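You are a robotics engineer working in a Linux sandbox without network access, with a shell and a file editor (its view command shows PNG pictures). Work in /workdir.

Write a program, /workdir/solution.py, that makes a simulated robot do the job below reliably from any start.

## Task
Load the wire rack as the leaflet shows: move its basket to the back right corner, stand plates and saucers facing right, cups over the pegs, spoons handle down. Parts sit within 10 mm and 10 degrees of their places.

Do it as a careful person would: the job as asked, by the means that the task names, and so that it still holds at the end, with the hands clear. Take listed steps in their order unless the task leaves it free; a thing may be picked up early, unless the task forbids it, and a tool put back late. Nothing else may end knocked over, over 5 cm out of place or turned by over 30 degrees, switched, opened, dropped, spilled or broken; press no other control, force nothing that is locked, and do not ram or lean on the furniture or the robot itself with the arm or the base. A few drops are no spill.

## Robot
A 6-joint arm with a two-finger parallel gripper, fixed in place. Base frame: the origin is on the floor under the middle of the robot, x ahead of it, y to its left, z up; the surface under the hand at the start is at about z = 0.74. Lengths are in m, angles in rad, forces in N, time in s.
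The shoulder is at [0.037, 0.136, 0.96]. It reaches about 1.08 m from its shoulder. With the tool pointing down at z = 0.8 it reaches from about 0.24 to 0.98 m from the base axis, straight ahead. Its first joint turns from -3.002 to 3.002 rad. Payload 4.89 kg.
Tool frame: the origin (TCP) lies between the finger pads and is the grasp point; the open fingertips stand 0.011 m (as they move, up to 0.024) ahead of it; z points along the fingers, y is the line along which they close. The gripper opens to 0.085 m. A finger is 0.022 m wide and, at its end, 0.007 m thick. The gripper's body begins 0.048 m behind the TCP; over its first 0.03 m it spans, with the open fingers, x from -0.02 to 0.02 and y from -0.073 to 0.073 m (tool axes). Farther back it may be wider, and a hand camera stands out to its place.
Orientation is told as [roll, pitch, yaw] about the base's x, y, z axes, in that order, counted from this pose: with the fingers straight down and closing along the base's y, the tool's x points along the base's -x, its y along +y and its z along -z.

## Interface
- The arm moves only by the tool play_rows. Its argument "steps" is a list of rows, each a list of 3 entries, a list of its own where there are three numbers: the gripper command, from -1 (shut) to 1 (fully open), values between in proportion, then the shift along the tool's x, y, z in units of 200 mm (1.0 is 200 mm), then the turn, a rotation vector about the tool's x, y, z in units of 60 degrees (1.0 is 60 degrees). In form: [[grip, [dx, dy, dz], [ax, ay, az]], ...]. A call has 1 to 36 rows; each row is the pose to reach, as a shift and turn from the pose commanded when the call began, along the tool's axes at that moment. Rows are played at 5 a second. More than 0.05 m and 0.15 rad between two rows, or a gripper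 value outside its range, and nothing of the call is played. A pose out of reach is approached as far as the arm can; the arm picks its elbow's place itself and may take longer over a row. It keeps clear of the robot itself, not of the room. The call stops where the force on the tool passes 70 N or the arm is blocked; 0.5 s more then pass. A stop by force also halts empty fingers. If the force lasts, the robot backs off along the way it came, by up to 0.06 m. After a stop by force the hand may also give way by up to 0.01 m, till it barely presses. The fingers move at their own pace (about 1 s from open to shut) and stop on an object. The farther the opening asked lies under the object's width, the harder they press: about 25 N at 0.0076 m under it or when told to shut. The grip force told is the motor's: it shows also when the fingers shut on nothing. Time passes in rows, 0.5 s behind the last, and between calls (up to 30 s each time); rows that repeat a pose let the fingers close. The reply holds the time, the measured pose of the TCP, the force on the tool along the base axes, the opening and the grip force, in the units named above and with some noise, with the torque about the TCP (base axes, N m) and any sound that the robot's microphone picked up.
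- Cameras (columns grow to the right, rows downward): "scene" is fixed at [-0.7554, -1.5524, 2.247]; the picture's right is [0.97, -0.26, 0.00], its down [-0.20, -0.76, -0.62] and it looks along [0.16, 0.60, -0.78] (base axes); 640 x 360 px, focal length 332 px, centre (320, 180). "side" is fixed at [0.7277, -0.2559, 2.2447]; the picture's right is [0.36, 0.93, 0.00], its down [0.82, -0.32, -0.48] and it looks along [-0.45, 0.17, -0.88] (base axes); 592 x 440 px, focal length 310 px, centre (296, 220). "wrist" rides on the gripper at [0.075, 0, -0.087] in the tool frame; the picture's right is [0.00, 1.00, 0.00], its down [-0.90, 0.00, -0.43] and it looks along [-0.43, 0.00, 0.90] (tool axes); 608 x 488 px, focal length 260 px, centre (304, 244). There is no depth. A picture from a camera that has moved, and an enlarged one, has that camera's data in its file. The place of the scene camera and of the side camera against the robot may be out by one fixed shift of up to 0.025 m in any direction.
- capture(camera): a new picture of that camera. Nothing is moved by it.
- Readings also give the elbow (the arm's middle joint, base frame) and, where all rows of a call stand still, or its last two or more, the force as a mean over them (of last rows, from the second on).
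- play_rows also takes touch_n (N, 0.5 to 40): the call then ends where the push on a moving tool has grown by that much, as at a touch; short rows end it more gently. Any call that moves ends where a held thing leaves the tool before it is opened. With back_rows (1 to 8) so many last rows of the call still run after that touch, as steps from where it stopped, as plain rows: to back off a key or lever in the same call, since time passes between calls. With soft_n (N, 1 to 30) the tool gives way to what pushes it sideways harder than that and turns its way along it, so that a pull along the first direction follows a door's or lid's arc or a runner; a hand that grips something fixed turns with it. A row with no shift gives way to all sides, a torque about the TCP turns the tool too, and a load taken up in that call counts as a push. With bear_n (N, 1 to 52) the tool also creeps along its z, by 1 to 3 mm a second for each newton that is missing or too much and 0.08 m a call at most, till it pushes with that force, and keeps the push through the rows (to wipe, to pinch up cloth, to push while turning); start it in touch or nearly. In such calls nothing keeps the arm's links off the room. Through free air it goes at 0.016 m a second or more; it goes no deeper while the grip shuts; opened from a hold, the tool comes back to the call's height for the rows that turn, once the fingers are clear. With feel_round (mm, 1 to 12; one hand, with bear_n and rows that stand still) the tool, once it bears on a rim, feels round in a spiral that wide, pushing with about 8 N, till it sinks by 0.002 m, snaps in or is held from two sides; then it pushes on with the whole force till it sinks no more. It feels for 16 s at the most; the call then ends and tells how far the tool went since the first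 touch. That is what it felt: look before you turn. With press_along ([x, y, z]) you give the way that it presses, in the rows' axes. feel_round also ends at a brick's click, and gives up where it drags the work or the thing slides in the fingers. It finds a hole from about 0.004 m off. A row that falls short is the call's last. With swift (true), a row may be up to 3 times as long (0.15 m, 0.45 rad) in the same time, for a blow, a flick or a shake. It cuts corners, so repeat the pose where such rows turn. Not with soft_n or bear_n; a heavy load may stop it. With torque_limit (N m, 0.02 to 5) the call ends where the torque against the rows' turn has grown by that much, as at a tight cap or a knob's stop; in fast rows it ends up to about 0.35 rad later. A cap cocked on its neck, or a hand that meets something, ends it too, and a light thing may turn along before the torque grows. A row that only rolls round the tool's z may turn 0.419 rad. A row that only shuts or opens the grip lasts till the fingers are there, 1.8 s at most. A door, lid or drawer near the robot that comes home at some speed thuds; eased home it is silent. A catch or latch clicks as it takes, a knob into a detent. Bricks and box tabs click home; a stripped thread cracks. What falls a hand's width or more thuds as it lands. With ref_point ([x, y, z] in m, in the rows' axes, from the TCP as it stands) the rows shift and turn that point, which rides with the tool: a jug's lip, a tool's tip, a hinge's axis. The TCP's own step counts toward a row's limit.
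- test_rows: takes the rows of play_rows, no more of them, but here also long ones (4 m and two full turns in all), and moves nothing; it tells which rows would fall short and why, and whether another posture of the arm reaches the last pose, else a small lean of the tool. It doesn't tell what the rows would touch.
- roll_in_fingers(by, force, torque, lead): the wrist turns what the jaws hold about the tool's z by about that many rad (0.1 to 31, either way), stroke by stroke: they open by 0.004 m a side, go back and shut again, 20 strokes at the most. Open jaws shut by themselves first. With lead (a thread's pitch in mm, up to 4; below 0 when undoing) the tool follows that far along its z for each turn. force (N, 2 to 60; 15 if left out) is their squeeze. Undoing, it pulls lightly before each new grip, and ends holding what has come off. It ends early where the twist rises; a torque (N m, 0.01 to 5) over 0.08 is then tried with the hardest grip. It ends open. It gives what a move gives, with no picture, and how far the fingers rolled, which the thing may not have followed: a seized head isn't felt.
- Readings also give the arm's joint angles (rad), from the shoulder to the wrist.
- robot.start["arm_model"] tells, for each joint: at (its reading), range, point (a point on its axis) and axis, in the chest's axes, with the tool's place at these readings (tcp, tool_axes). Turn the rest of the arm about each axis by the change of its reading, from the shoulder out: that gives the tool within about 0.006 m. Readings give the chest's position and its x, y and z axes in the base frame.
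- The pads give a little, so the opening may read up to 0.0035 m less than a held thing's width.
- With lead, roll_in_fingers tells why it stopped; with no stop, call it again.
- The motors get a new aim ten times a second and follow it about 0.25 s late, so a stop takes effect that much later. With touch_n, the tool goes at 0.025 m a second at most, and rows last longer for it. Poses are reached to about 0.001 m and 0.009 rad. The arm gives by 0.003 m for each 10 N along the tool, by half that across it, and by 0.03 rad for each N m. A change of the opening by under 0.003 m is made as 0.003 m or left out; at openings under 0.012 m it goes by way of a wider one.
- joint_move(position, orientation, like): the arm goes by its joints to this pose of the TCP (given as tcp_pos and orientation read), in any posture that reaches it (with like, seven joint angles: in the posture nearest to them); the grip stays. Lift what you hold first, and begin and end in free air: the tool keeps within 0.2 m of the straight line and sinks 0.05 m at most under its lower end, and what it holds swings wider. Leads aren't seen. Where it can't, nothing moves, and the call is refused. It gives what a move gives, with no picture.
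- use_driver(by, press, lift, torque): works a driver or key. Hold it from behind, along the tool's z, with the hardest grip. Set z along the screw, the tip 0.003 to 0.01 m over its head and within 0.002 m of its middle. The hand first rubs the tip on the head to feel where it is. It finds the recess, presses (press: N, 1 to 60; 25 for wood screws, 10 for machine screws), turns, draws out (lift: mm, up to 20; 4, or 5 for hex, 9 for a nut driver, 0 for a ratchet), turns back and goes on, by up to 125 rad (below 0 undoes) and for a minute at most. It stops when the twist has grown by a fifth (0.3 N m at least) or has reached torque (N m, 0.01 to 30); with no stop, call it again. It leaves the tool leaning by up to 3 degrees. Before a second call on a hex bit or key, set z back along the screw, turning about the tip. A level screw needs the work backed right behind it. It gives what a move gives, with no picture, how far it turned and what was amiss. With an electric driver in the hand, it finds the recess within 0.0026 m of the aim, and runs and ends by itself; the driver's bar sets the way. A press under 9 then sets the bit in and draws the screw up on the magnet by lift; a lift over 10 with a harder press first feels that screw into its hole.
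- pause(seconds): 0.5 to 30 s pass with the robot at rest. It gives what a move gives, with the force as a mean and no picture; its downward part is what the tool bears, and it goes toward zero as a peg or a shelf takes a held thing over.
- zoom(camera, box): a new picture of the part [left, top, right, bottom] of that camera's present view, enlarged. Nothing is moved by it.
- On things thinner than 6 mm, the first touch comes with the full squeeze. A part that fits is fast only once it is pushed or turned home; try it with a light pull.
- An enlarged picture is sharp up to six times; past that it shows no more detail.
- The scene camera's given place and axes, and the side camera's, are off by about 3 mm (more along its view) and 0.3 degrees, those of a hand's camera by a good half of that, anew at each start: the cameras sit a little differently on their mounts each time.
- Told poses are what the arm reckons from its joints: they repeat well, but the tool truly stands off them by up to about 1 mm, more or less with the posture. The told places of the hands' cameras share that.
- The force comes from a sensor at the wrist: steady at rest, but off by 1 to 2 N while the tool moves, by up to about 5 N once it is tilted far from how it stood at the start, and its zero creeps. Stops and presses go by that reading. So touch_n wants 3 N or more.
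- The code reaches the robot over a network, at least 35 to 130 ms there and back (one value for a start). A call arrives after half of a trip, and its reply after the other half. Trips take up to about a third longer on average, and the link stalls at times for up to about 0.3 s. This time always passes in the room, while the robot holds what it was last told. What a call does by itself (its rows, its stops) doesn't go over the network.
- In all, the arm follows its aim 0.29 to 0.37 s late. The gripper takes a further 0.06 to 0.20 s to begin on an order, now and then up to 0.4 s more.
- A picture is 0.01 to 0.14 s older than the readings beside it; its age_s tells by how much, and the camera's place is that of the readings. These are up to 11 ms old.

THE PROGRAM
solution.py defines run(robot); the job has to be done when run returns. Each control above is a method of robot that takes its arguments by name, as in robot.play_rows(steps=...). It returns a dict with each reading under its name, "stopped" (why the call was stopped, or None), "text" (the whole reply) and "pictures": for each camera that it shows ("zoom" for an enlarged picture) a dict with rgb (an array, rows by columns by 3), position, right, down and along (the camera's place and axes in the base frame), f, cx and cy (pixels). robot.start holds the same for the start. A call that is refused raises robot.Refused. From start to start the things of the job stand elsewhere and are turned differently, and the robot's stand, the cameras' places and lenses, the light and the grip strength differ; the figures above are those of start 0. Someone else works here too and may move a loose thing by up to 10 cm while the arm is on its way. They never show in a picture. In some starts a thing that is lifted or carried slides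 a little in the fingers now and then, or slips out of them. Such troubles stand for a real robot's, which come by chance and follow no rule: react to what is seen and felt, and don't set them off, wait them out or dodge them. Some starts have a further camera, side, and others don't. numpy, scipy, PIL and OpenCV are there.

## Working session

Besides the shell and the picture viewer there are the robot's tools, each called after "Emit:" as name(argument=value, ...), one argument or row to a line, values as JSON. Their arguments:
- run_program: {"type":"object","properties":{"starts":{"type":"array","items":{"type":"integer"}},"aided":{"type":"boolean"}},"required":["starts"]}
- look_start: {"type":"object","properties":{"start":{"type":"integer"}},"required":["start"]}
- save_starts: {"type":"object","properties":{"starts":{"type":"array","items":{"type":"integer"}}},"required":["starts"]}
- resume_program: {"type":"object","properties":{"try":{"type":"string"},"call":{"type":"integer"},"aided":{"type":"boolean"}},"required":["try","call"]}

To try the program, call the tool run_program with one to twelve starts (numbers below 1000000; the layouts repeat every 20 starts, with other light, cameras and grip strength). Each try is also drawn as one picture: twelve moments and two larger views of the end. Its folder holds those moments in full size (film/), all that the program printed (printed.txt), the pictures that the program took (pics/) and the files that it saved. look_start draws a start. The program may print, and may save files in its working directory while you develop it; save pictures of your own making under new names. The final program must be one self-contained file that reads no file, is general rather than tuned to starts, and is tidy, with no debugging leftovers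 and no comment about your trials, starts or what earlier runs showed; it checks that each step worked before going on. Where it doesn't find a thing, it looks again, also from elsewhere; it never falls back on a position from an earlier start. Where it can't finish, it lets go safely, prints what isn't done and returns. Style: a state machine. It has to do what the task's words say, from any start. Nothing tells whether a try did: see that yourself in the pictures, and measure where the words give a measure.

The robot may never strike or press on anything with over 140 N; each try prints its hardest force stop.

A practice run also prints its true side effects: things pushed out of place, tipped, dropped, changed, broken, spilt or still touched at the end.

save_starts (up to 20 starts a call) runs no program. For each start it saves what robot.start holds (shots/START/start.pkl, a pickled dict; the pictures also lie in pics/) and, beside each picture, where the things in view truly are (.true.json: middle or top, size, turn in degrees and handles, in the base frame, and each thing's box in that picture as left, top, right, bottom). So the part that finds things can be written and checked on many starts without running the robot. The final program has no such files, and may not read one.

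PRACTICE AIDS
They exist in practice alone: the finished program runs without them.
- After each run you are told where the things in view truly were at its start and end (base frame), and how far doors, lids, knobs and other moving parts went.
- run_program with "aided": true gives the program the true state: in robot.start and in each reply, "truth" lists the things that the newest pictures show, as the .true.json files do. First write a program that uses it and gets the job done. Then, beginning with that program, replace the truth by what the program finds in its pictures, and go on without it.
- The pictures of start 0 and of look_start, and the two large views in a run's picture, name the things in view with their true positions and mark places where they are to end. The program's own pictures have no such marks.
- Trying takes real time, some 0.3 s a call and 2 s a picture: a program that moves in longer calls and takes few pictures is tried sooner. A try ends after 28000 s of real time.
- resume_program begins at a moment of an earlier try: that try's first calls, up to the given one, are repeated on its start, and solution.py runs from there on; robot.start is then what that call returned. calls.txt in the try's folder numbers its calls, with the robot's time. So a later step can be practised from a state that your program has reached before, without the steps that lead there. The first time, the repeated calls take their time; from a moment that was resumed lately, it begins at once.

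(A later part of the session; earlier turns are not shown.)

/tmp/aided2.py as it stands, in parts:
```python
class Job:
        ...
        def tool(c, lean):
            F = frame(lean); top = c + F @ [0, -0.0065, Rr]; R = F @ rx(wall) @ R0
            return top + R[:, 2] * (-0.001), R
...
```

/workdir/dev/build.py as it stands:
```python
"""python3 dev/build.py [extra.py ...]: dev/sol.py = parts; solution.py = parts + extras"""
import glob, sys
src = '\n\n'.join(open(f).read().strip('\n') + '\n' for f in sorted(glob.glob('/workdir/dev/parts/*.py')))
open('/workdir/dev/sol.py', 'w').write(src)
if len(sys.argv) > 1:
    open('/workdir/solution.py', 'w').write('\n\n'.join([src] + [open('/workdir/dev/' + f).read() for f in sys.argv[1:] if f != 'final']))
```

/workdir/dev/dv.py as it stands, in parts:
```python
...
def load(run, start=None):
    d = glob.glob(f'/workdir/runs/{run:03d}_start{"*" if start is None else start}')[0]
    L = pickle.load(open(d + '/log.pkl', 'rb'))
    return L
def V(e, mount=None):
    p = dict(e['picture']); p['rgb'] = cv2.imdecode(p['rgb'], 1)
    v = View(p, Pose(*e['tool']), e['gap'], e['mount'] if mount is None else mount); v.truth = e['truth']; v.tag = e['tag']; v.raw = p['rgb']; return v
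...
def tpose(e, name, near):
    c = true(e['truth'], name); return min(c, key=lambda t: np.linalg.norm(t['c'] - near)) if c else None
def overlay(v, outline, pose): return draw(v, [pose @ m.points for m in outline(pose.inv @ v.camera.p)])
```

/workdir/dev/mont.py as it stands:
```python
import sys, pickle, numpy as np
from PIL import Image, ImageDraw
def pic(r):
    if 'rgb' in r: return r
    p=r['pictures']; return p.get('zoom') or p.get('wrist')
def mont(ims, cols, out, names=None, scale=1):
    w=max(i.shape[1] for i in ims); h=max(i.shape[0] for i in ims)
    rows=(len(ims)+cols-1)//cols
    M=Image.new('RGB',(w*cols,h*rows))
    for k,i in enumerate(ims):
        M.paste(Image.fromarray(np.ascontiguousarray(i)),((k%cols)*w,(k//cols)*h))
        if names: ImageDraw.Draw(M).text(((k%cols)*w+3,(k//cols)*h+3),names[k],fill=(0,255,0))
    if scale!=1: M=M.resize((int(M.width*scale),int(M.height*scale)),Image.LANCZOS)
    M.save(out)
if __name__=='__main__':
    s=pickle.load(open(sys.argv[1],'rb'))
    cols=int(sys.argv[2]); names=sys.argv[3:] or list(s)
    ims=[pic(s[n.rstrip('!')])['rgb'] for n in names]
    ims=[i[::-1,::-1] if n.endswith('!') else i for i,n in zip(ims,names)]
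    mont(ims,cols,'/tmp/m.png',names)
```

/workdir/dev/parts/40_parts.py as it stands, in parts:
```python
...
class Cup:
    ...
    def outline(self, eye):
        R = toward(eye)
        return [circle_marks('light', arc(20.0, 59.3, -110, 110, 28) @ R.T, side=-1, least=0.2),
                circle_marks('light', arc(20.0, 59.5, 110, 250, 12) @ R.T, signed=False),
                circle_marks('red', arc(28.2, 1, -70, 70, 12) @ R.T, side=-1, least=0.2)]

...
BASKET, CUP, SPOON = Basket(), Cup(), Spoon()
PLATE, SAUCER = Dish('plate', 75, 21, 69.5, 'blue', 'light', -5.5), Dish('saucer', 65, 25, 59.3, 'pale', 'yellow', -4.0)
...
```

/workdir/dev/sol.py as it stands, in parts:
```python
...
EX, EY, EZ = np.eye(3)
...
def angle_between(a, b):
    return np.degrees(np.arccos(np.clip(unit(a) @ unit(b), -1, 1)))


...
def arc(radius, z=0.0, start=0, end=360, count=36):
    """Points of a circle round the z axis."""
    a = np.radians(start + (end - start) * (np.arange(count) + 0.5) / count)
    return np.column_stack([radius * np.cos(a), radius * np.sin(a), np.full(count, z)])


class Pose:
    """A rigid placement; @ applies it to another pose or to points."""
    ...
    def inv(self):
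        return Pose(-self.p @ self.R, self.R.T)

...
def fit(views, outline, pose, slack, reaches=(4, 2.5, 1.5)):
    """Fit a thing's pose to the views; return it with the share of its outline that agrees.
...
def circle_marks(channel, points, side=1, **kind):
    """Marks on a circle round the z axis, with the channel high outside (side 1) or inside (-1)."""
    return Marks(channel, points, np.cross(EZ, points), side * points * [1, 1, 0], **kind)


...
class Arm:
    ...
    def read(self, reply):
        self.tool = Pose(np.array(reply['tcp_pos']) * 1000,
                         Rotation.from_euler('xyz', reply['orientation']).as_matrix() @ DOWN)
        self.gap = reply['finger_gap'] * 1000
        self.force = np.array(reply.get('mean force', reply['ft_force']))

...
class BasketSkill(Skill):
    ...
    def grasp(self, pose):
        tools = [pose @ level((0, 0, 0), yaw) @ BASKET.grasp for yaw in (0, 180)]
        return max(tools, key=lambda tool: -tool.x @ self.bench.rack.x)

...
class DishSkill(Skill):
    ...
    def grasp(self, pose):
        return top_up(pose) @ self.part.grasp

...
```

```bash
cd /workdir; cat runs/015_start0/log.txt | cut -c1-170 | head -150; ls runs/015_start0 | head -20
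```

```text
survey [587.7 184.5 761.3] -0.06 [ 2.6  0.1  0.2 -0.1 -0.1  0.3] [0.6, 0.51, 0.36]
[27] TROUBLE g none is to be seen [  12.9 -199.8  332.9] 85.1 [0.3, 0.29, 0.33]
[34] basket exam bad NONE T[-58  57  83] y-90 t0 []
[37] basket find 1 [-57.7  57.7  82. ] y0.0 t0.0 | T[-58  57  83] y-90 t0 [0.68, 0.29]
  took 11.5 yaw0 [-58.2  57.4  82.1] y-0.0 t0.0 | T[-58  57  83] y-90 t0 [0.91]
  hand [104.2 -85.4 248.6] y-0.3 t0.7 | T[104 -85 249] y-90 t0 [0.8]
  rack [587.7 184.4 761.3] -0.04 [0.76]
    touch [-0.1  0.6 -7.9] [-0.1  0.6  2. ]
    touch [-0.3 -0.1 -8.1] [-0.8  0.1  2. ]
    felt [-0.7 -0.4  0.9]
[61] basket exam GOOD [105.  -85.4  82.1] y-0.0 t0.0 | T[105 -85  83] y-90 t0 [0.95]
[67] plate 1 find 3 [-30.  260.9  83. ] l15.3 y-90 | T[-30 262  84] y-90 t74 [0.51, 0.65, 0.56]
  took 4.0 yaw0 [-30.1 261.1  82.8] l15.7 y-90 | T[-30 262  84] y-90 t74 [0.87]
  hand [-57.1 154.8 259.9] l6.8 y-90 | T[-57 155 265] y-93 t84 [0.91]
  rack [587.3 184.5 761.3] -0.02 [0.58]
    touch [-0.1 -0.3 -4.2] [0.5 1.5 0.3]
    touch [-0.3 -0.5 -4.1] [0.  1.3 1.2]
    felt [0.3 1.4 1.5]
[97] plate 1 exam GOOD [-58.1 142.3  97.6] l15.5 y-89 | T[-57 146  99] y-93 t78 [0.61, 0.95]
[103] plate 2 find 2 [-29.6 295.4  82.5] l15.5 y-90 | T[-29 296  84] y-90 t74 [0.83, 0.52]
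  took 4.0 yaw-0 [-29.7 295.6  82.4] l15.8 y-90 | T[-29 295  84] y-90 t75 [0.86]
  hand [-58.5 123.8 262.9] l7.6 y-91 | T[-57 123 266] y-94 t84 [0.88]
  rack [587.5 184.1 761.3] -0.06 [0.53]
    touch [-0.1 -1.4 -6.5] [-0.8 -0.3 -0.1]
    touch [ 0.2 -0.8 -6.5] [-1.3  0.4  1.4]
    felt [-0.9  0.1  1.6]
[133] plate 2 exam GOOD [-57.7 115.5  97.6] l11.2 y-90 | T[-58 116  99] y-88 t79 [0.98, 0.43]
[139] plate 3 find 1 [-29.9 398.3  82.6] l16.1 y-90 | T[-30 400  84] y-90 t74 [0.54]
  took 4.0 yaw0 [-30.1 399.6  82.5] l15.8 y-90 | T[-30 400  84] y-90 t74 [0.81]
  hand [-58.7  93.4 260.2] l7.1 y-90 | T[-58  93 263] y-92 t84 [0.86]
  rack [587.3 184.4 761.3] 0.0 [0.52]
    touch [-0.  -0.5 -7.1] [-0.4  0.3 -0.2]
    touch [ 0.2 -0.6 -6.8] [-0.8  0.5  2. ]
    felt [-0.2 -0.2  2.9]
[169] plate 3 exam GOOD [-57.3  83.2  96.5] l14.9 y-90 | T[-57  84  98] y-88 t75 [0.96, 0.96]
[175] saucer 1 find 3 [-29.4 223.3  72.5] l15.3 y-90 | T[-29 225  74] y-90 t74 [0.83, 0.45, 0.56]
  took 4.3 yaw-0 [-29.6 223.6  71.1] l15.7 y-90 | T[-29 225  74] y-90 t76 [0.8]
  hand [-56.6  62.2 241.7] l6.6 y-90 | T[-58  61 256] y-93 t85 [0.98]
  rack [587.4 184.4 761.3] -0.07 [0.47]
[192] TROUBLE put nothing took the thing up where it should rest [-58.6  44.  157.1] 4.3 []
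[200] saucer 1 exam GOOD [-57.6  50.5  85.8] l13.2 y-90 | T[-57  51  88] y-98 t77 [0.89, 0.59]
[206] saucer 2 find 2 [-30.2 326.6  72.7] l15.6 y-90 | T[-30 328  74] y-90 t74 [0.83, 0.46]
  took 4.3 yaw0 [-30.5 326.9  71.7] l15.9 y-90 | T[-30 328  74] y-90 t75 [0.8]
  hand [-58.6  32.4 244. ] l7.1 y-91 | T[-58  31 254] y-94 t85 [0.81]
  rack [587.5 184.2 761.3] -0.05 [0.45]
[223] TROUBLE put nothing took the thing up where it should rest [-58.9  11.2 155.5] 4.3 []
[231] saucer 2 exam GOOD [-57.9  19.7  86.4] l12.7 y-90 | T[-58  20  88] y-95 t78 [0.93, 0.61]
[237] saucer 3 find 1 [-29.8 361.4  71.8] l15.4 y-90 | T[-30 363  74] y-90 t74 [0.82]
  took 4.3 yaw0 [-30.8 361.7  71. ] l15.7 y-90 | T[-30 363  74] y-90 t75 [0.82]
  hand [-58.5   1.1 242.5] l6.8 y-91 | T[-59   0 253] y-93 t85 [0.81]
  rack [587.6 184.4 761.3] -0.07 [0.45]
[254] TROUBLE put nothing took the thing up where it should rest [-58.8 -18.8 154.2] 4.3 []
[262] saucer 3 exam GOOD [-57.4 -11.6  86.5] l12.2 y-90 | T[-58 -10  88] y-89 t78 [0.93, 0.55]
[265] cup 1 find 4 [  30.8 -264.2   30. ] t0.0 | T[  31 -264   31] y-90 t0 [0.87, 0.56, 0.79, 0.6]
  took 53.3 yaw-0 [  31.9 -264.8   30. ] t0.0 | T[  31 -265   31] y-90 t0 [0.5]
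  hand [ 84.2 125.3 157.3] t2.1 | T[ 83 125 162] y-45 t0 [0.89]
  rack [587.6 184.5 761.3] 0.02 [0.35]
    touch [-0.5  0.4 -4. ] [-0.5  0.3  0.9]
    touch [ 0.2  0.3 -3.9] [-0.8  1.1  1.1]
    felt [-1.   1.   1.2]
[293] cup 1 exam GOOD [ 84.3 124.9  49.6] t0.9 | T[ 83 124  51] y-45 t0 [0.73]
[296] cup 2 find 3 [ 118.4 -264.4   30. ] t0.0 | T[ 118 -265   31] y-90 t0 [0.56, 0.71, 0.62]
  took 53.3 yaw-0 [ 118.9 -265.    30. ] t0.0 | T[ 118 -265   31] y-90 t0 [0.5]
  hand [ 88.4  32.2 155.1] t1.9 | T[ 84  36 161] y-135 t0 [0.79]
  rack [587.4 184.3 761.3] 0.05 [0.42]
    touch [-0.  -0.6 -2.7] [-0.6  0.3  1.6]
    touch [-0.  -0.6 -2.6] [-1.   0.   1.4]
    felt [-0.4 -0.3  1.7]
[324] cup 2 exam bad [81.2 40.8 50.5] t0.9 | T[81 41 51] y-134 t0 [0.73]
  took 51.1 yaw150 [80.  41.3 50.5] t0.9 | T[81 41 51] y-134 t0 [0.62]
  hand [ 85.1  36.5 158.8] t1.9 | T[ 85  37 160] y30 t1 [0.85]
  rack [587.4 184.4 761.3] 0.02 [0.43]
    touch [-0.5 -0.2 -7.8] [-0.7  0.8  1.7]
    touch [-0.5  0.  -7.7] [-1.2  0.7  1.2]
    felt [-0.1 -0.1  0.8]
[353] cup 2 exam GOOD [85.8 36.4 50.2] t0.9 | T[86 37 51] y30 t0 [0.67]
[356] cup 3 find 2 [  30.2 -364.5   30. ] t0.0 | T[  31 -364   31] y-90 t0 [0.58, 0.65]
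  took 53.3 yaw0 [  31.3 -364.6   30. ] t0.0 | T[  31 -365   31] y-90 t0 [0.56]
  hand [   7.9 -130.2  154.5] t2.3 | T[   5 -124  161] y-150 t1 [0.86]
  rack [587.5 184.4 761.3] -0.06 [0.49]
    touch [ 0.5 -0.4 -2.3] [-0.9  0.9  1.4]
    touch [-0.6 -0.1 -1.9] [-0.2  0.9  1. ]
    touch [-0.4 -0.2 -1.8] [-1.   1.1  1.9]
    felt [-0.6  0.6  0.9]
[386] cup 3 exam bad [   3.5 -120.1   47.1] t0.3 | T[   3 -120   51] y-150 t0 [0.62]
  took 53.6 yaw-90 [   2.6 -122.2   47.1] t0.3 | T[   3 -120   51] y-150 t0 [0.92]
  hand [   5.3 -125.   160.3] t1.1 | T[   5 -123  163] y-120 t1 [0.85]
  rack [587.6 184.3 761.3] -0.07 [0.5]
    touch [ 0.2  0.3 -5.6] [-0.8  0.3  1.8]
    touch [ 0.2  0.3 -5.6] [-0.8  0.4  1.4]
    felt [ 0.1 -0.3  1.2]
[414] cup 3 exam GOOD [   4.4 -124.4   47.3] t0.9 | T[   5 -125   51] y-120 t0 [0.57]
[417] cup 4 find 1 [ 118.7 -364.    30. ] t0.0 | T[ 119 -364   31] y-90 t0 [0.58]
  took 53.3 yaw-0 [ 119.4 -364.4   30. ] t0.0 | T[ 119 -365   31] y-90 t0 [0.56]
  hand [ -81.4 -122.7  152.8] t1.4 | T[ -85 -127  159] y-45 t0 [0.74]
  rack [588.  184.2 761.3] -0.15 [0.4]
    touch [ 0.1  0.2 -2.4] [-0.7  0.2 -0.4]
    touch [-0.   0.2 -2.3] [-0.6 -0.1  1. ]
    felt [ 0.5 -0.2  0.8]
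[445] cup 4 exam bad [ -88.9 -130.1   47.1] t0.6 | T[ -89 -130   51] y-45 t0 [0.6]
[445] TROUBLE pick there is no room for the hand [ -60.  -115.4  216.9] 62.5 []
[452] cup 4 exam bad [ -88.9 -130.    47.1] t0.6 | T[ -89 -130   51] y-45 t0 [0.62]
[452] TROUBLE pick there is no room for the hand [ -59.7 -115.4  217.8] 62.5 []
[459] cup 4 exam bad [ -89.  -129.9   47.2] t0.8 | T[ -89 -130   51] y-45 t0 [0.62]
[462] spoon 1 find 4 [ -86.3 -395.5   11. ] y0 | T[ -85 -395   12] y0 t0 [1.0, 0.99, 0.93, 1.0, 0.3, 0.29]
  took 6.8 yaw-1 [ -86.7 -395.7   11. ] y-0 | T[ -85 -396   12] y0 t0 [1.0]
[487] spoon 1 exam bad [111.7 -16.3  86.6] lean[10. 14.] f-180 | T[112 -16  88] y52 t79 [0.85, 0.57, 0.56]
  took 7.2 yaw-90 [106.7 -16.5  86.4] lean[ 0. 14.] f180 | T[106 -16  90] y91 t90 []
[509] spoon 1 exam bad [ 95.  -17.5  89. ] lean[-4. -1.] f-1 | T[ 97 -18  91] y180 t84 [0.8, 0.58, 0.68]
  took 7.2 yaw90 [103.7 -17.5  89.1] lean[-0. -1.] f-0 | T[103 -18  91] y-178 t90 []
[531] spoon 1 exam bad [108.1 -20.5  89.7] lean[6. 1.] f-0 | T[110 -20  91] y0 t94 [0.85, 0.85, 0.82]
  took 7.2 yaw90 [103.7 -20.5  89.2] lean[0. 1.] f-0 | T[105 -20  91] y180 t90 []
[553] spoon 1 exam bad [ 95.3 -17.7  89.1] lean[-4. -0.] f-0 | T[ 97 -18  91] y180 t85 [0.82, 0.7, 0.67]
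  took 6.8 yaw90 [103.7 -17.7  89.2] lean[-0. -0.] f-0 | T[104 -18  91] y0 t90 []
[575] spoon 1 exam bad [ 95.7 -20.3  89.1] lean[-4.  0.] f0 | T[ 97 -20  91] y180 t86 [0.85, 0.62, 0.56]
[578] spoon 2 find 3 [ -86.3 -342.5   11. ] y0 | T[ -85 -342   12] y0 t0 [1.0, 1.0, 0.94, 0.29, 0.33, 0.29]
  took 6.8 yaw0 [ -86.5 -342.6   11. ] y0 | T[ -86 -343   12] y1 t0 [1.0]
[587] TROUBLE put there is no room for the hand [ -67.1 -342.9   69.5] 6.8 []
[598] spoon 2 exam bad [ 98.8 -53.9  88.1] lean[  2. -12.] f29 | T[ 97 -20  91] y180 t86 [0.42, 0.46, 0.48]
[604] TROUBLE pick the fingers do not hold it as they should [103.1 -65.8 148.9] 0.0 []
[615] spoon 2 exam bad [102.  -56.3  89.1] lean[ -1. -13.] f31 | T[ 97 -20  91] y180 t86 [0.48, 0.45, 0.48]
    touch [ -0.4   3.8 -17.4] [-1.3  0.6  2.2]
    touch [ -0.4   4.  -17.4] [-0.9  0.1  1.9]
    felt [ 0.  -0.1  0.9]
[623] TROUBLE pick the fingers met something on their way down [104.2 -73.2 167.8] 40.0 []
[633] spoon 2 exam bad [104.8 -54.   87.7] lean[-13. -12.] f26 | T[ 97 -20  91] y180 t86 [0.48, 0.45, 0.51]
[636] spoon 3 find 3 [ -92.5 -346.1   11. ] y1 | T[ -92 -346   12] y1 t0 [0.99, 0.94, 1.0, 0.26, 0.28, 0.26]
  took 6.8 yaw1 [ -92.9 -346.1   11. ] y1 | T[ -92 -346   12] y1 t1 [1.0]
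[661] spoon 3 exam bad [ 110.7 -108.9   88.7] lean[9. 0.] f-137 | T[ 111 -109   91] y-1 t84 [0.82, 0.54, 0.55]
  took 7.2 yaw-90 [ 106.9 -110.9   88.5] lean[0. 0.] f180 | T[ 107 -106   91] y95 t90 []
[683] spoon 3 exam GOOD [ 101.3 -116.7   89.5] lean[ 0. -4.] f-2 | T[ 102 -117   91] y-97 t90 [0.9, 0.91, 0.66]
[686] spoon 4 find 2 [ -86.4 -289.3   11. ] y0 | T[ -85 -289   12] y0 t0 [0.93, 0.99, 0.32, 0.33]
  took 6.8 yaw-0 [ -86.9 -289.3   11. ] y0 | T[ -85 -289   12] y0 t0 [1.0]
[711] spoon 4 exam bad [ 112.9 -146.1   87.5] lean[11.  8.] f-179 | T[ 113 -146   89] y38 t79 [0.83, 0.56, 0.54]
  took 8.8 yaw-90 [ 106.9 -146.2   87.3] lean[0. 8.] f180 | T[ 105 -147   91] y73 t88 []
[733] spoon 4 exam bad [ 102.1 -149.7   89.1] lean[ 0. 12.] f2 | T[ 103 -148   91] y96 t89 [0.9, 0.89, 0.58]
[739] TROUBLE pick the fingers do not hold it as they should [ 104.1 -137.3  149.7] 10.8 []
[750] spoon 4 exam bad [  96.2 -151.1   89.7] lean[ 5. 12.] f22 | T[ 104 -148   90] y101 t90 [0.63, 0.62, 0.64]
[756] TROUBLE pick the fingers do not hold it as they should [ 103.4 -136.7  150.1] 12.4 []
[767] spoon 4 exam bad [ 105.2 -148.4   88.3] lean[-6.  9.] f22 | T[ 104 -148   90] y106 t90 [0.65, 0.7, 0.58]
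[770] basket exam bad [ 94.3 -86.3  82. ] y8.5 t0.0 | T[ 94 -86  83] y-82 t0 [0.81]
[776] plate 1 exam GOOD [-58.3 144.9  97.1] l13.4 y-90 | T[-58 147  99] y-93 t77 [0.5, 0.43]
[782] plate 2 exam GOOD [-58.6 114.7  97.6] l11.6 y-90 | T[-58 116  99] y-88 t79 [0.54, 0.43]
[788] plate 3 exam GOOD [-58.5  84.4  97. ] l13.0 y-90 | T[-58  84  98] y-88 t75 [0.58, 0.59]
[794] saucer 1 exam GOOD [-58.8  49.5  87.2] l13.3 y-90 | T[-58  51  88] y-98 t77 [0.44, 0.43]
[800] saucer 2 exam GOOD [-58.5  19.4  87. ] l12.3 y-90 | T[-58  20  88] y-95 t77 [0.46, 0.44]
[806] saucer 3 exam GOOD [-58.  -11.6  86.9] l12.2 y-90 | T[-58 -10  88] y-89 t78 [0.91, 0.58]
[812] cup 1 exam GOOD [ 83.5 125.2  50. ] t0.9 | T[ 83 125  51] y-45 t0 [0.71]
[818] cup 2 exam GOOD [85.  36.6 50.1] t0.9 | T[85 37 51] y30 t0 [0.66]
[824] cup 3 exam GOOD [   4.1 -124.2   47.5] t1.2 | T[   4 -125   51] y-120 t0 [0.54]
calls.txt
film
film.png
log.pkl
log.txt
pics
printed.txt
solution.py
```

View /workdir/start0/pics/000_side.png

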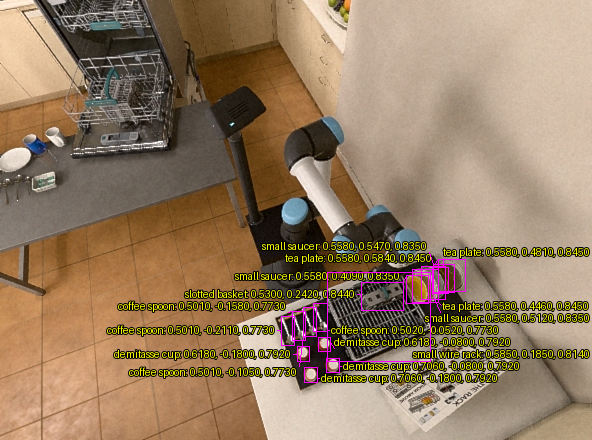

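```bash
cd /workdir; ls pics runs/003_start0/pics runs/004_start0/pics runs/002_start1/pics | head -80; cat start0/pics/000_wrist.true.json 2>/dev/null | head -c 3000; ls start0/pics
```

```text
pics:

runs/002_start1/pics:
000_scene.json
000_scene.png
000_side.json
000_side.png
000_wrist.json
000_wrist.png

runs/003_start0/pics:
000_scene.json
000_scene.png
000_side.json
000_side.png
000_wrist.json
000_wrist.png
002_wrist.json
002_wrist.png
005_wrist.json
005_wrist.png
007_wrist.json
007_wrist.png
009_wrist.json
009_wrist.png
010_zoom.json
010_zoom.png

runs/004_start0/pics:
000_scene.json
000_scene.png
000_side.json
000_side.png
000_wrist.json
000_wrist.png
002_wrist.json
002_wrist.png
003_zoom.json
003_zoom.png
004_zoom.json
004_zoom.png
005_zoom.json
005_zoom.png
006_zoom.json
006_zoom.png
007_zoom.json
007_zoom.png
008_zoom.json
008_zoom.png
011_wrist.json
011_wrist.png
012_zoom.json
012_zoom.png
013_zoom.json
013_zoom.png
014_zoom.json
014_zoom.png
015_zoom.json
015_zoom.png
000_scene.json
000_scene.png
000_side.json
000_side.png
000_wrist.json
000_wrist.png
```

View /workdir/start0/pics/000_wrist.png

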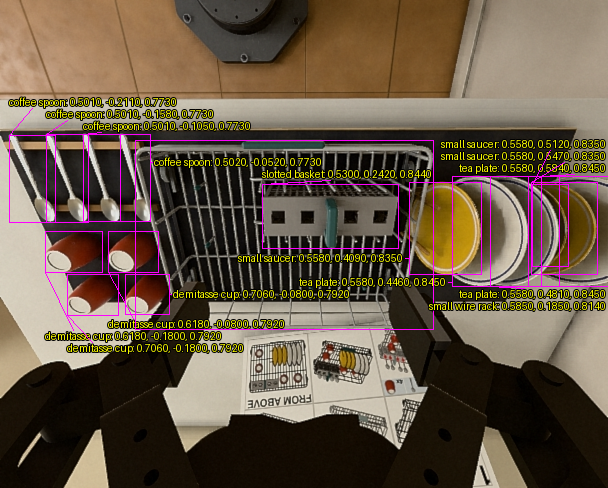

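```bash
cd /workdir; python3 -c "
import cv2,numpy as np
ims=[cv2.imread(f'runs/004_start0/pics/{k:03d}_zoom.png') for k in (3,4,5,6,7,8)]
ims=[cv2.rotate(cv2.resize(i,(608,488)),cv2.ROTATE_180) for i in ims]
cv2.imwrite('/tmp/m.png',np.vstack([np.hstack(ims[:3]),np.hstack(ims[3:])]))"
```

```text
(no output)
```

View /tmp/m.png

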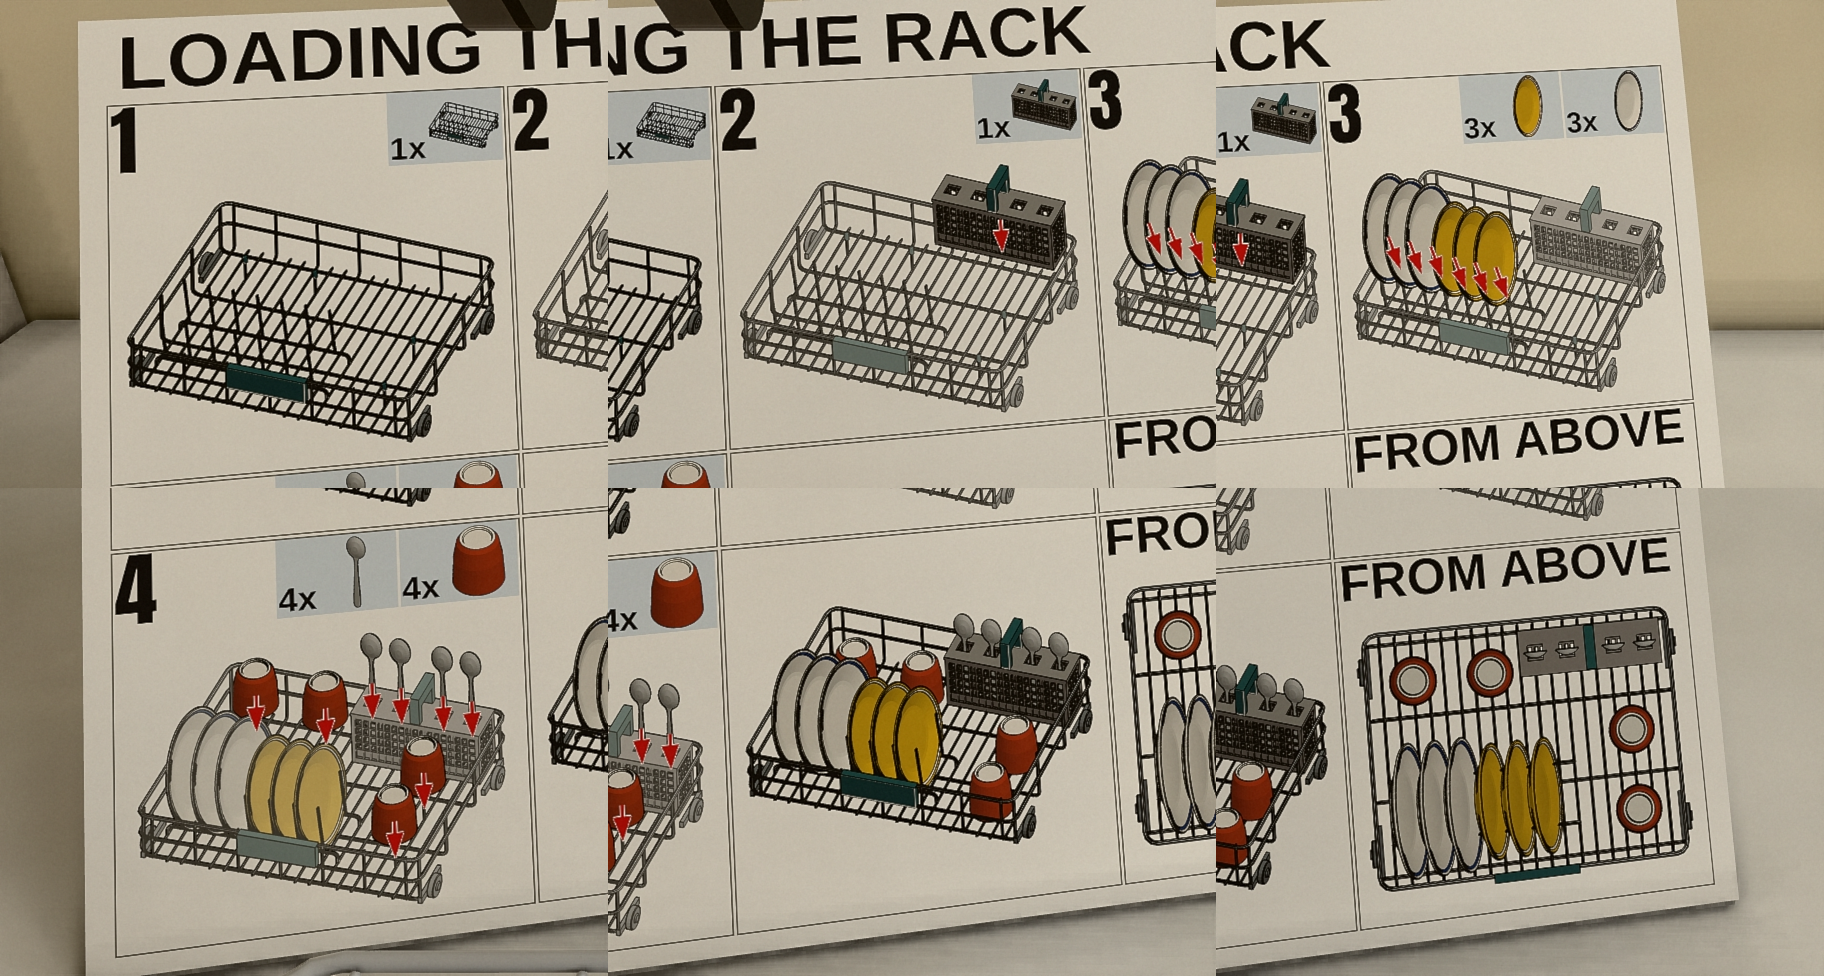

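```bash
cd /workdir; cat > /tmp/a.py <<'E'
exec(open('/workdir/dev/dv.py').read())
L=load(15,0)
ims=[]
for e in L:
    if 'sight' in e['tag'] and 'in_hand' in e['tag'] and e['place'] in ('plate 1','saucer 1','cup 2'):
        v=V(e); ims.append(v.raw)
for e in L:
    if 'sight' in e['tag'] and 'pick' in e['tag'] and e['place'] in ('cup 2',):
        v=V(e); ims.append(v.raw)
print(len(ims))
mont(ims[:6],3,'/tmp/m.png')
E
python3 /tmp/a.py
```

```text
6
```

View /tmp/m.png

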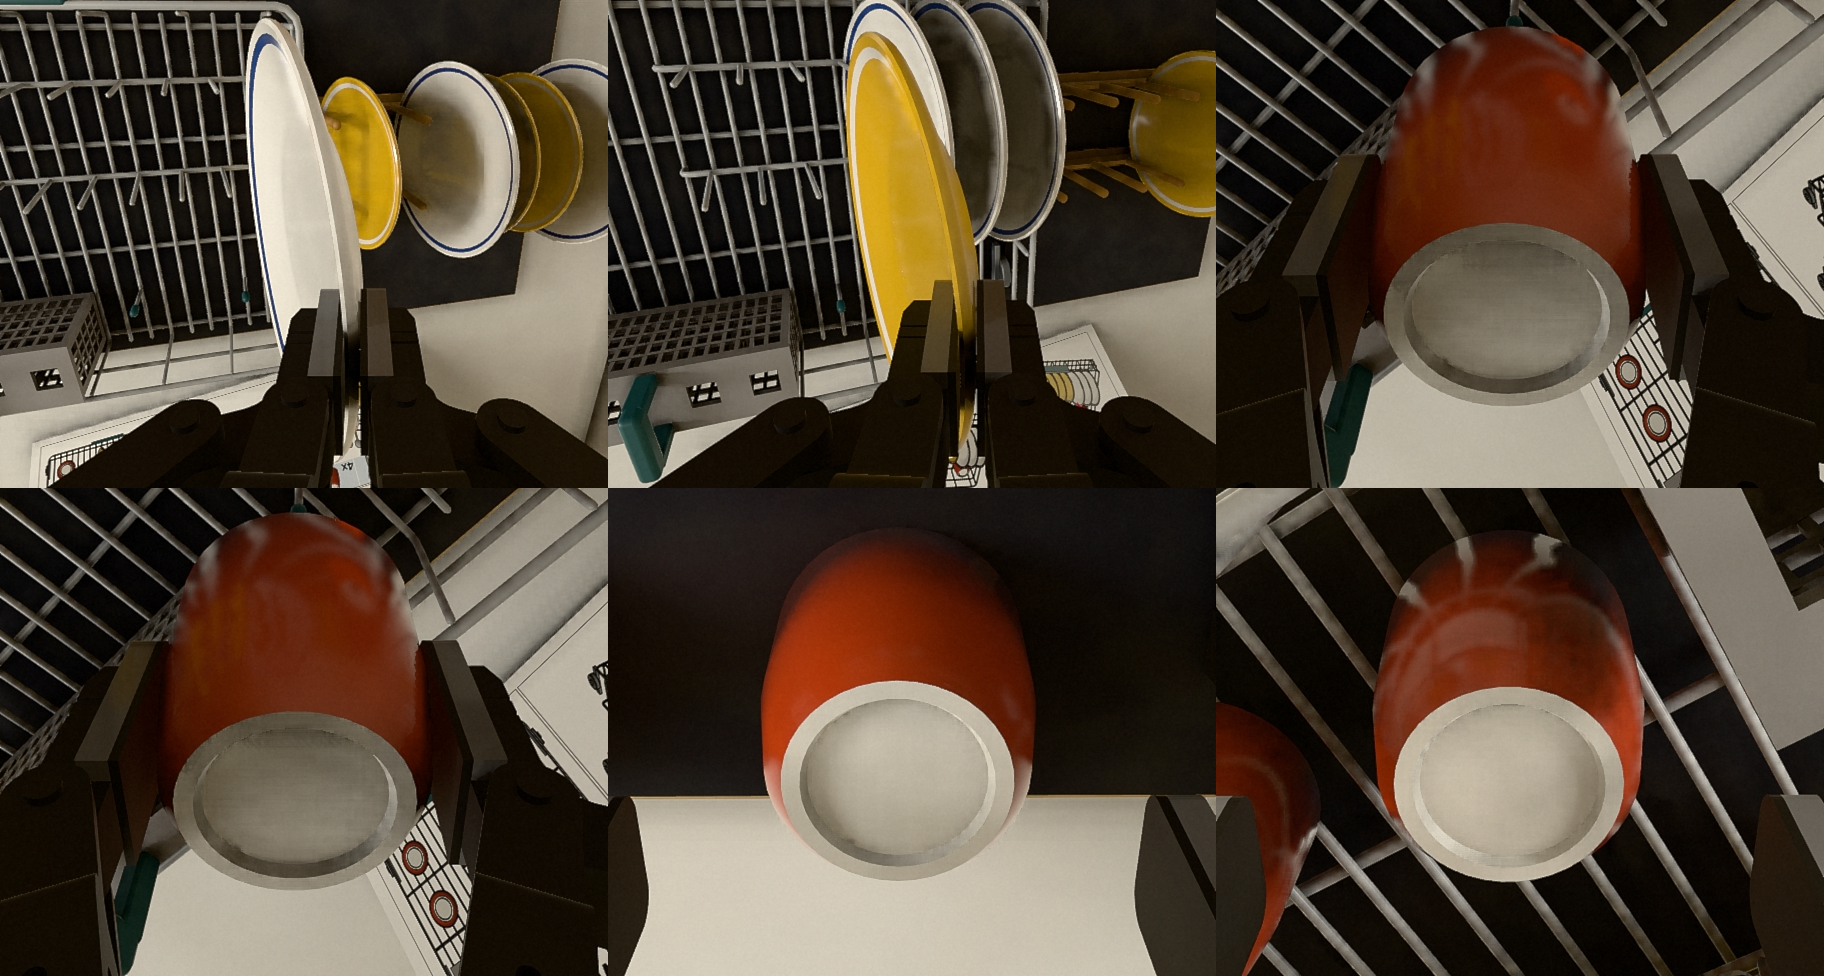

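```bash
cd /workdir; cat > /tmp/a.py <<'E'
exec(open('/workdir/dev/dv.py').read())
L=load(15,0)
for e in L:
    if 'sight' in e['tag'] and e['place'].startswith('cup'):
        v=V(e); t=tpose(e,'cup',v.tool.p)
        pose=Pose(t['c']-EZ*30.7)
        out=[]
        for r in (18.6,19,19.4,19.8,20.2):
            ol=lambda eye,r=r:[circle_marks('light',arc(r,60,0,360,48),signed=False,least=0.1)]
            p,a=fit([v],ol,pose,(8,8,8,0,0,0),(3,2,1,0.6))
            out.append(f'{r}:{(p.p-pose.p).round(1)}{a:.2f}')
        print(e['tag'][-10:],*out)
E
python3 /tmp/a.py
```

```text
/pick/pick 18.6:[-1.7 -0.4  2.4]1.00 19:[-0.3 -0.5  0.1]1.00 19.4:[ 1.1 -0.5 -2.1]1.00 19.8:[ 2.5 -0.6 -4.4]1.00 20.2:[ 3.7 -0.6 -6.3]1.00
/in_hand/g 18.6:[-1.5 -2.   0.4]0.96 19:[-0.7 -1.2 -0.6]0.96 19.4:[ 0.2 -0.4 -1.6]0.96 19.8:[ 0.6  0.  -1.7]0.96 20.2:[ 0.5  0.2 -1.2]0.79
/pick/pick 18.6:[-2.  -0.2  1.7]1.00 19:[-0.6 -0.3 -0.6]1.00 19.4:[ 0.8 -0.3 -2.8]1.00 19.8:[ 2.1 -0.3 -4.9]1.00 20.2:[ 2.9 -0.4 -6.1]1.00
/in_hand/g 18.6:[-1.2  1.   0.4]1.00 19:[-0.4  0.1 -0.5]1.00 19.4:[ 0.3 -0.6 -1.2]1.00 19.8:[ 0.4 -0.7 -0.8]1.00 20.2:[ 0.3 -0.6 -0.2]0.82
/pick/pick 18.6:[ 1.7 -1.   2.1]0.98 19:[ 0.5 -0.2 -0.1]0.98 19.4:[-0.8  0.5 -2.3]0.98 19.8:[-2.   1.2 -4.5]0.98 20.2:[-3.   1.7 -6.2]1.00
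/in_hand/g 18.6:[-0.2  1.2  0.6]1.00 19:[0.4 0.5 0. ]1.00 19.4:[ 1.1 -0.1 -0.6]1.00 19.8:[ 1.4 -0.4 -0.5]1.00 20.2:[ 1.4 -0.3  0.1]0.91
/pick/pick 18.6:[-2.   0.1  2.1]1.00 19:[-0.5  0.  -0.1]1.00 19.4:[ 0.9 -0.  -2.4]1.00 19.8:[ 2.3 -0.1 -4.6]1.00 20.2:[ 3.5 -0.2 -6.5]1.00
/in_hand/g 18.6:[-0.8  1.1  0.5]1.00 19:[-0.2  0.1 -0.4]1.00 19.4:[ 0.4 -1.  -1.3]1.00 19.8:[ 0.4 -1.1 -0.9]1.00 20.2:[ 0.2 -1.  -0.2]0.82
/pick/pick 18.6:[0.2 1.6 2.1]1.00 19:[ 0.1  0.2 -0.1]1.00 19.4:[-0.  -1.2 -2.4]1.00 19.8:[-0.1 -2.6 -4.5]1.00 20.2:[-0.2 -3.8 -6.4]1.00
/in_hand/g 18.6:[-1.4  0.9  0.3]1.00 19:[-0.9  0.1 -0.2]1.00 19.4:[-0.5 -0.7 -0.9]1.00 19.8:[-0.3 -1.2 -0.9]1.00 20.2:[-0.4 -1.2 -0.3]0.86
/pick/pick 18.6:[-1.9 -0.1  1.9]0.98 19:[-0.5 -0.1 -0.3]0.98 19.4:[ 0.9 -0.2 -2.5]0.98 19.8:[ 2.2 -0.3 -4.6]0.98 20.2:[ 3.1 -0.4 -5.8]0.98
/in_hand/g 18.6:[-1.2 -0.6  1. ]1.00 19:[-0.4  0.1  0.2]1.00 19.4:[ 0.5  0.9 -0.8]1.00 19.8:[ 0.9  1.3 -0.9]1.00 20.2:[ 0.5  1.3 -0. ]0.86
```

```bash
cd /workdir; python3 - <<'E'
import re
p='/workdir/dev/parts/40_parts.py'; s=open(p).read()
s=s.replace("arc(20.0, 59.3, -110, 110, 28)","arc(19.0, 60, -110, 110, 28)").replace("arc(20.0, 59.5, 110, 250, 12)","arc(19.0, 60, 110, 250, 12)")
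open(p,'w').write(s)
E
cat > /tmp/a.py <<'E'
exec(open('/workdir/dev/dv.py').read())
L=load(15,0)
for e in L:
    if 'sight' in e['tag'] and e['place'].startswith('cup'):
        v=V(e); t=tpose(e,'cup',v.tool.p)
        pose=Pose(t['c']-EZ*30.7)
        p,a=fit([v],CUP.outline,pose+np.array([1,1,2]),CUP.held if 'hand' in e['tag'] else CUP.seated)
        print(e['tag'][-10:],(p@(0,0,30.7)-t['c']).round(1),round(angle_between(p.z,EZ),1),round(a,2), e['gap'])
ims=[]
for e in L:
    if 'sight' in e['tag'] and 'in_hand' in e['tag'] and e['place'][:4] in ('plat','sauc'):
        part=PLATE if 'plate' in e['place'] else SAUCER
        v=V(e); t=tpose(e,part.name,v.tool@(0,0,70))
        pose=v.tool@part.grasp.inv
        print(e['place'],'truth-nominal in tool',(v.tool.inv@t['c']-v.tool.inv@pose.p).round(1),t['tilt'],round(90-np.degrees(np.arcsin(pose.z[2])),1))
        out=[]
        for dz in (-3,0,3,6,10,14):
            p,a=fit([v],part.outline,pose+v.tool.z*dz,part.held)
            out.append(f'{dz}:{(p.p-t["c"]).round(1)} {90-np.degrees(np.arcsin(p.z[2])):.0f} {a:.2f}')
            if dz==0: ims.append(overlay(v,part.outline,p))
        print('   ',*out)
mont(ims[:6],3,'/tmp/m.png')
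E
python3 /tmp/a.py
```

```text
/pick/pick [ 1.8  0.2 -0.6] 3.3 0.9 72.0
/in_hand/g [-0.3 -0.4 -0.9] 1.1 0.83 53.3
/pick/pick [-0.3 -0.3 -0.5] 0.6 0.88 72.4
/in_hand/g [0.  0.7 0.9] 1.6 0.82 53.3
/pick/pick [ 0.1 -0.1 -0.2] 0.7 0.83 72.4
/in_hand/g [0.4 0.9 0.9] 0.6 0.82 51.1
/pick/pick [ 0.3  0.  -0.4] 1.3 0.88 72.0
/in_hand/g [0.5 0.7 1. ] 1.7 0.71 53.3
/pick/pick [ 0.  -0.3 -0.3] 0.8 0.92 72.4
/in_hand/g [-0.1  0.6  1.2] 1.9 0.82 53.6
/pick/pick [-0.1 -0.  -0.4] 0.8 0.88 72.4
/in_hand/g [0.3 0.4 0.4] 1.3 0.79 53.3
plate 1 truth-nominal in tool [-0.4  0.9 -0.8] 84 83.1
    -3:[-0.3 -0.5  3.5] 84 0.91 0:[-0.3 -0.2  0.4] 83 0.93 3:[-0.3  0.2 -3.2] 83 0.91 6:[-0.3  0.5 -6.8] 83 0.93 10:[ -0.2   1.1 -11.3] 82 0.90 14:[ -0.2   1.6 -16.1] 82 0.83
plate 2 truth-nominal in tool [-0.9  0.8 -1. ] 84 82.9
    -3:[-1.6 -0.2  3.7] 83 0.79 0:[-1.6  0.1  0. ] 83 0.84 3:[-1.7  0.4 -3.4] 82 0.83 6:[-1.8  0.8 -7.1] 82 0.78 10:[ -1.9   1.3 -12. ] 82 0.75 14:[ -1.9   2.5 -15.9] 82 0.65
plate 3 truth-nominal in tool [ 0.   1.4 -0.6] 84 83.0
    -3:[-0.5 -0.3  5.3] 83 0.89 0:[-0.5  0.1  1.9] 83 0.91 3:[-1.1  0.4 -1.6] 83 0.88 6:[-1.2  0.7 -5.4] 83 0.88 10:[ -1.6   1.2 -10.3] 82 0.90 14:[ -0.7   1.7 -14.9] 82 0.82
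saucer 1 truth-nominal in tool [ 0.4  1.9 -2.6] 85 82.8
    -3:[ 0.4 -0.7  2.5] 85 1.00 0:[ 0.6 -0.2 -1.4] 84 1.00 3:[ 0.9  0.3 -5.1] 84 1.00 6:[ 1.2  0.7 -8.8] 84 1.00 10:[  1.6   1.5 -13.5] 83 0.98 14:[  2.    2.4 -18.2] 83 0.93
saucer 2 truth-nominal in tool [-0.9  1.9 -0.4] 85 82.9
    -3:[-1.5 -2.   3.9] 82 0.72 0:[-1.9 -0.6  1.9] 85 0.93 3:[-1.4  0.2 -1. ] 84 0.84 6:[-0.8  0.8 -4.7] 84 0.80 10:[ -0.3   1.  -11.2] 84 0.93 14:[ -0.    2.4 -13.9] 83 0.85
saucer 3 truth-nominal in tool [-1.   2.3 -1.3] 85 83.1
    -3:[-1.4 -1.7  3.3] 85 0.95 0:[-1.1 -1.1 -0.5] 85 0.95 3:[-0.9 -0.5 -4.2] 85 0.98 6:[-0.6  0.6 -5.8] 84 0.84 10:[ -0.3   0.8 -12.6] 84 0.95 14:[  0.1   1.8 -16.5] 83 0.78
```

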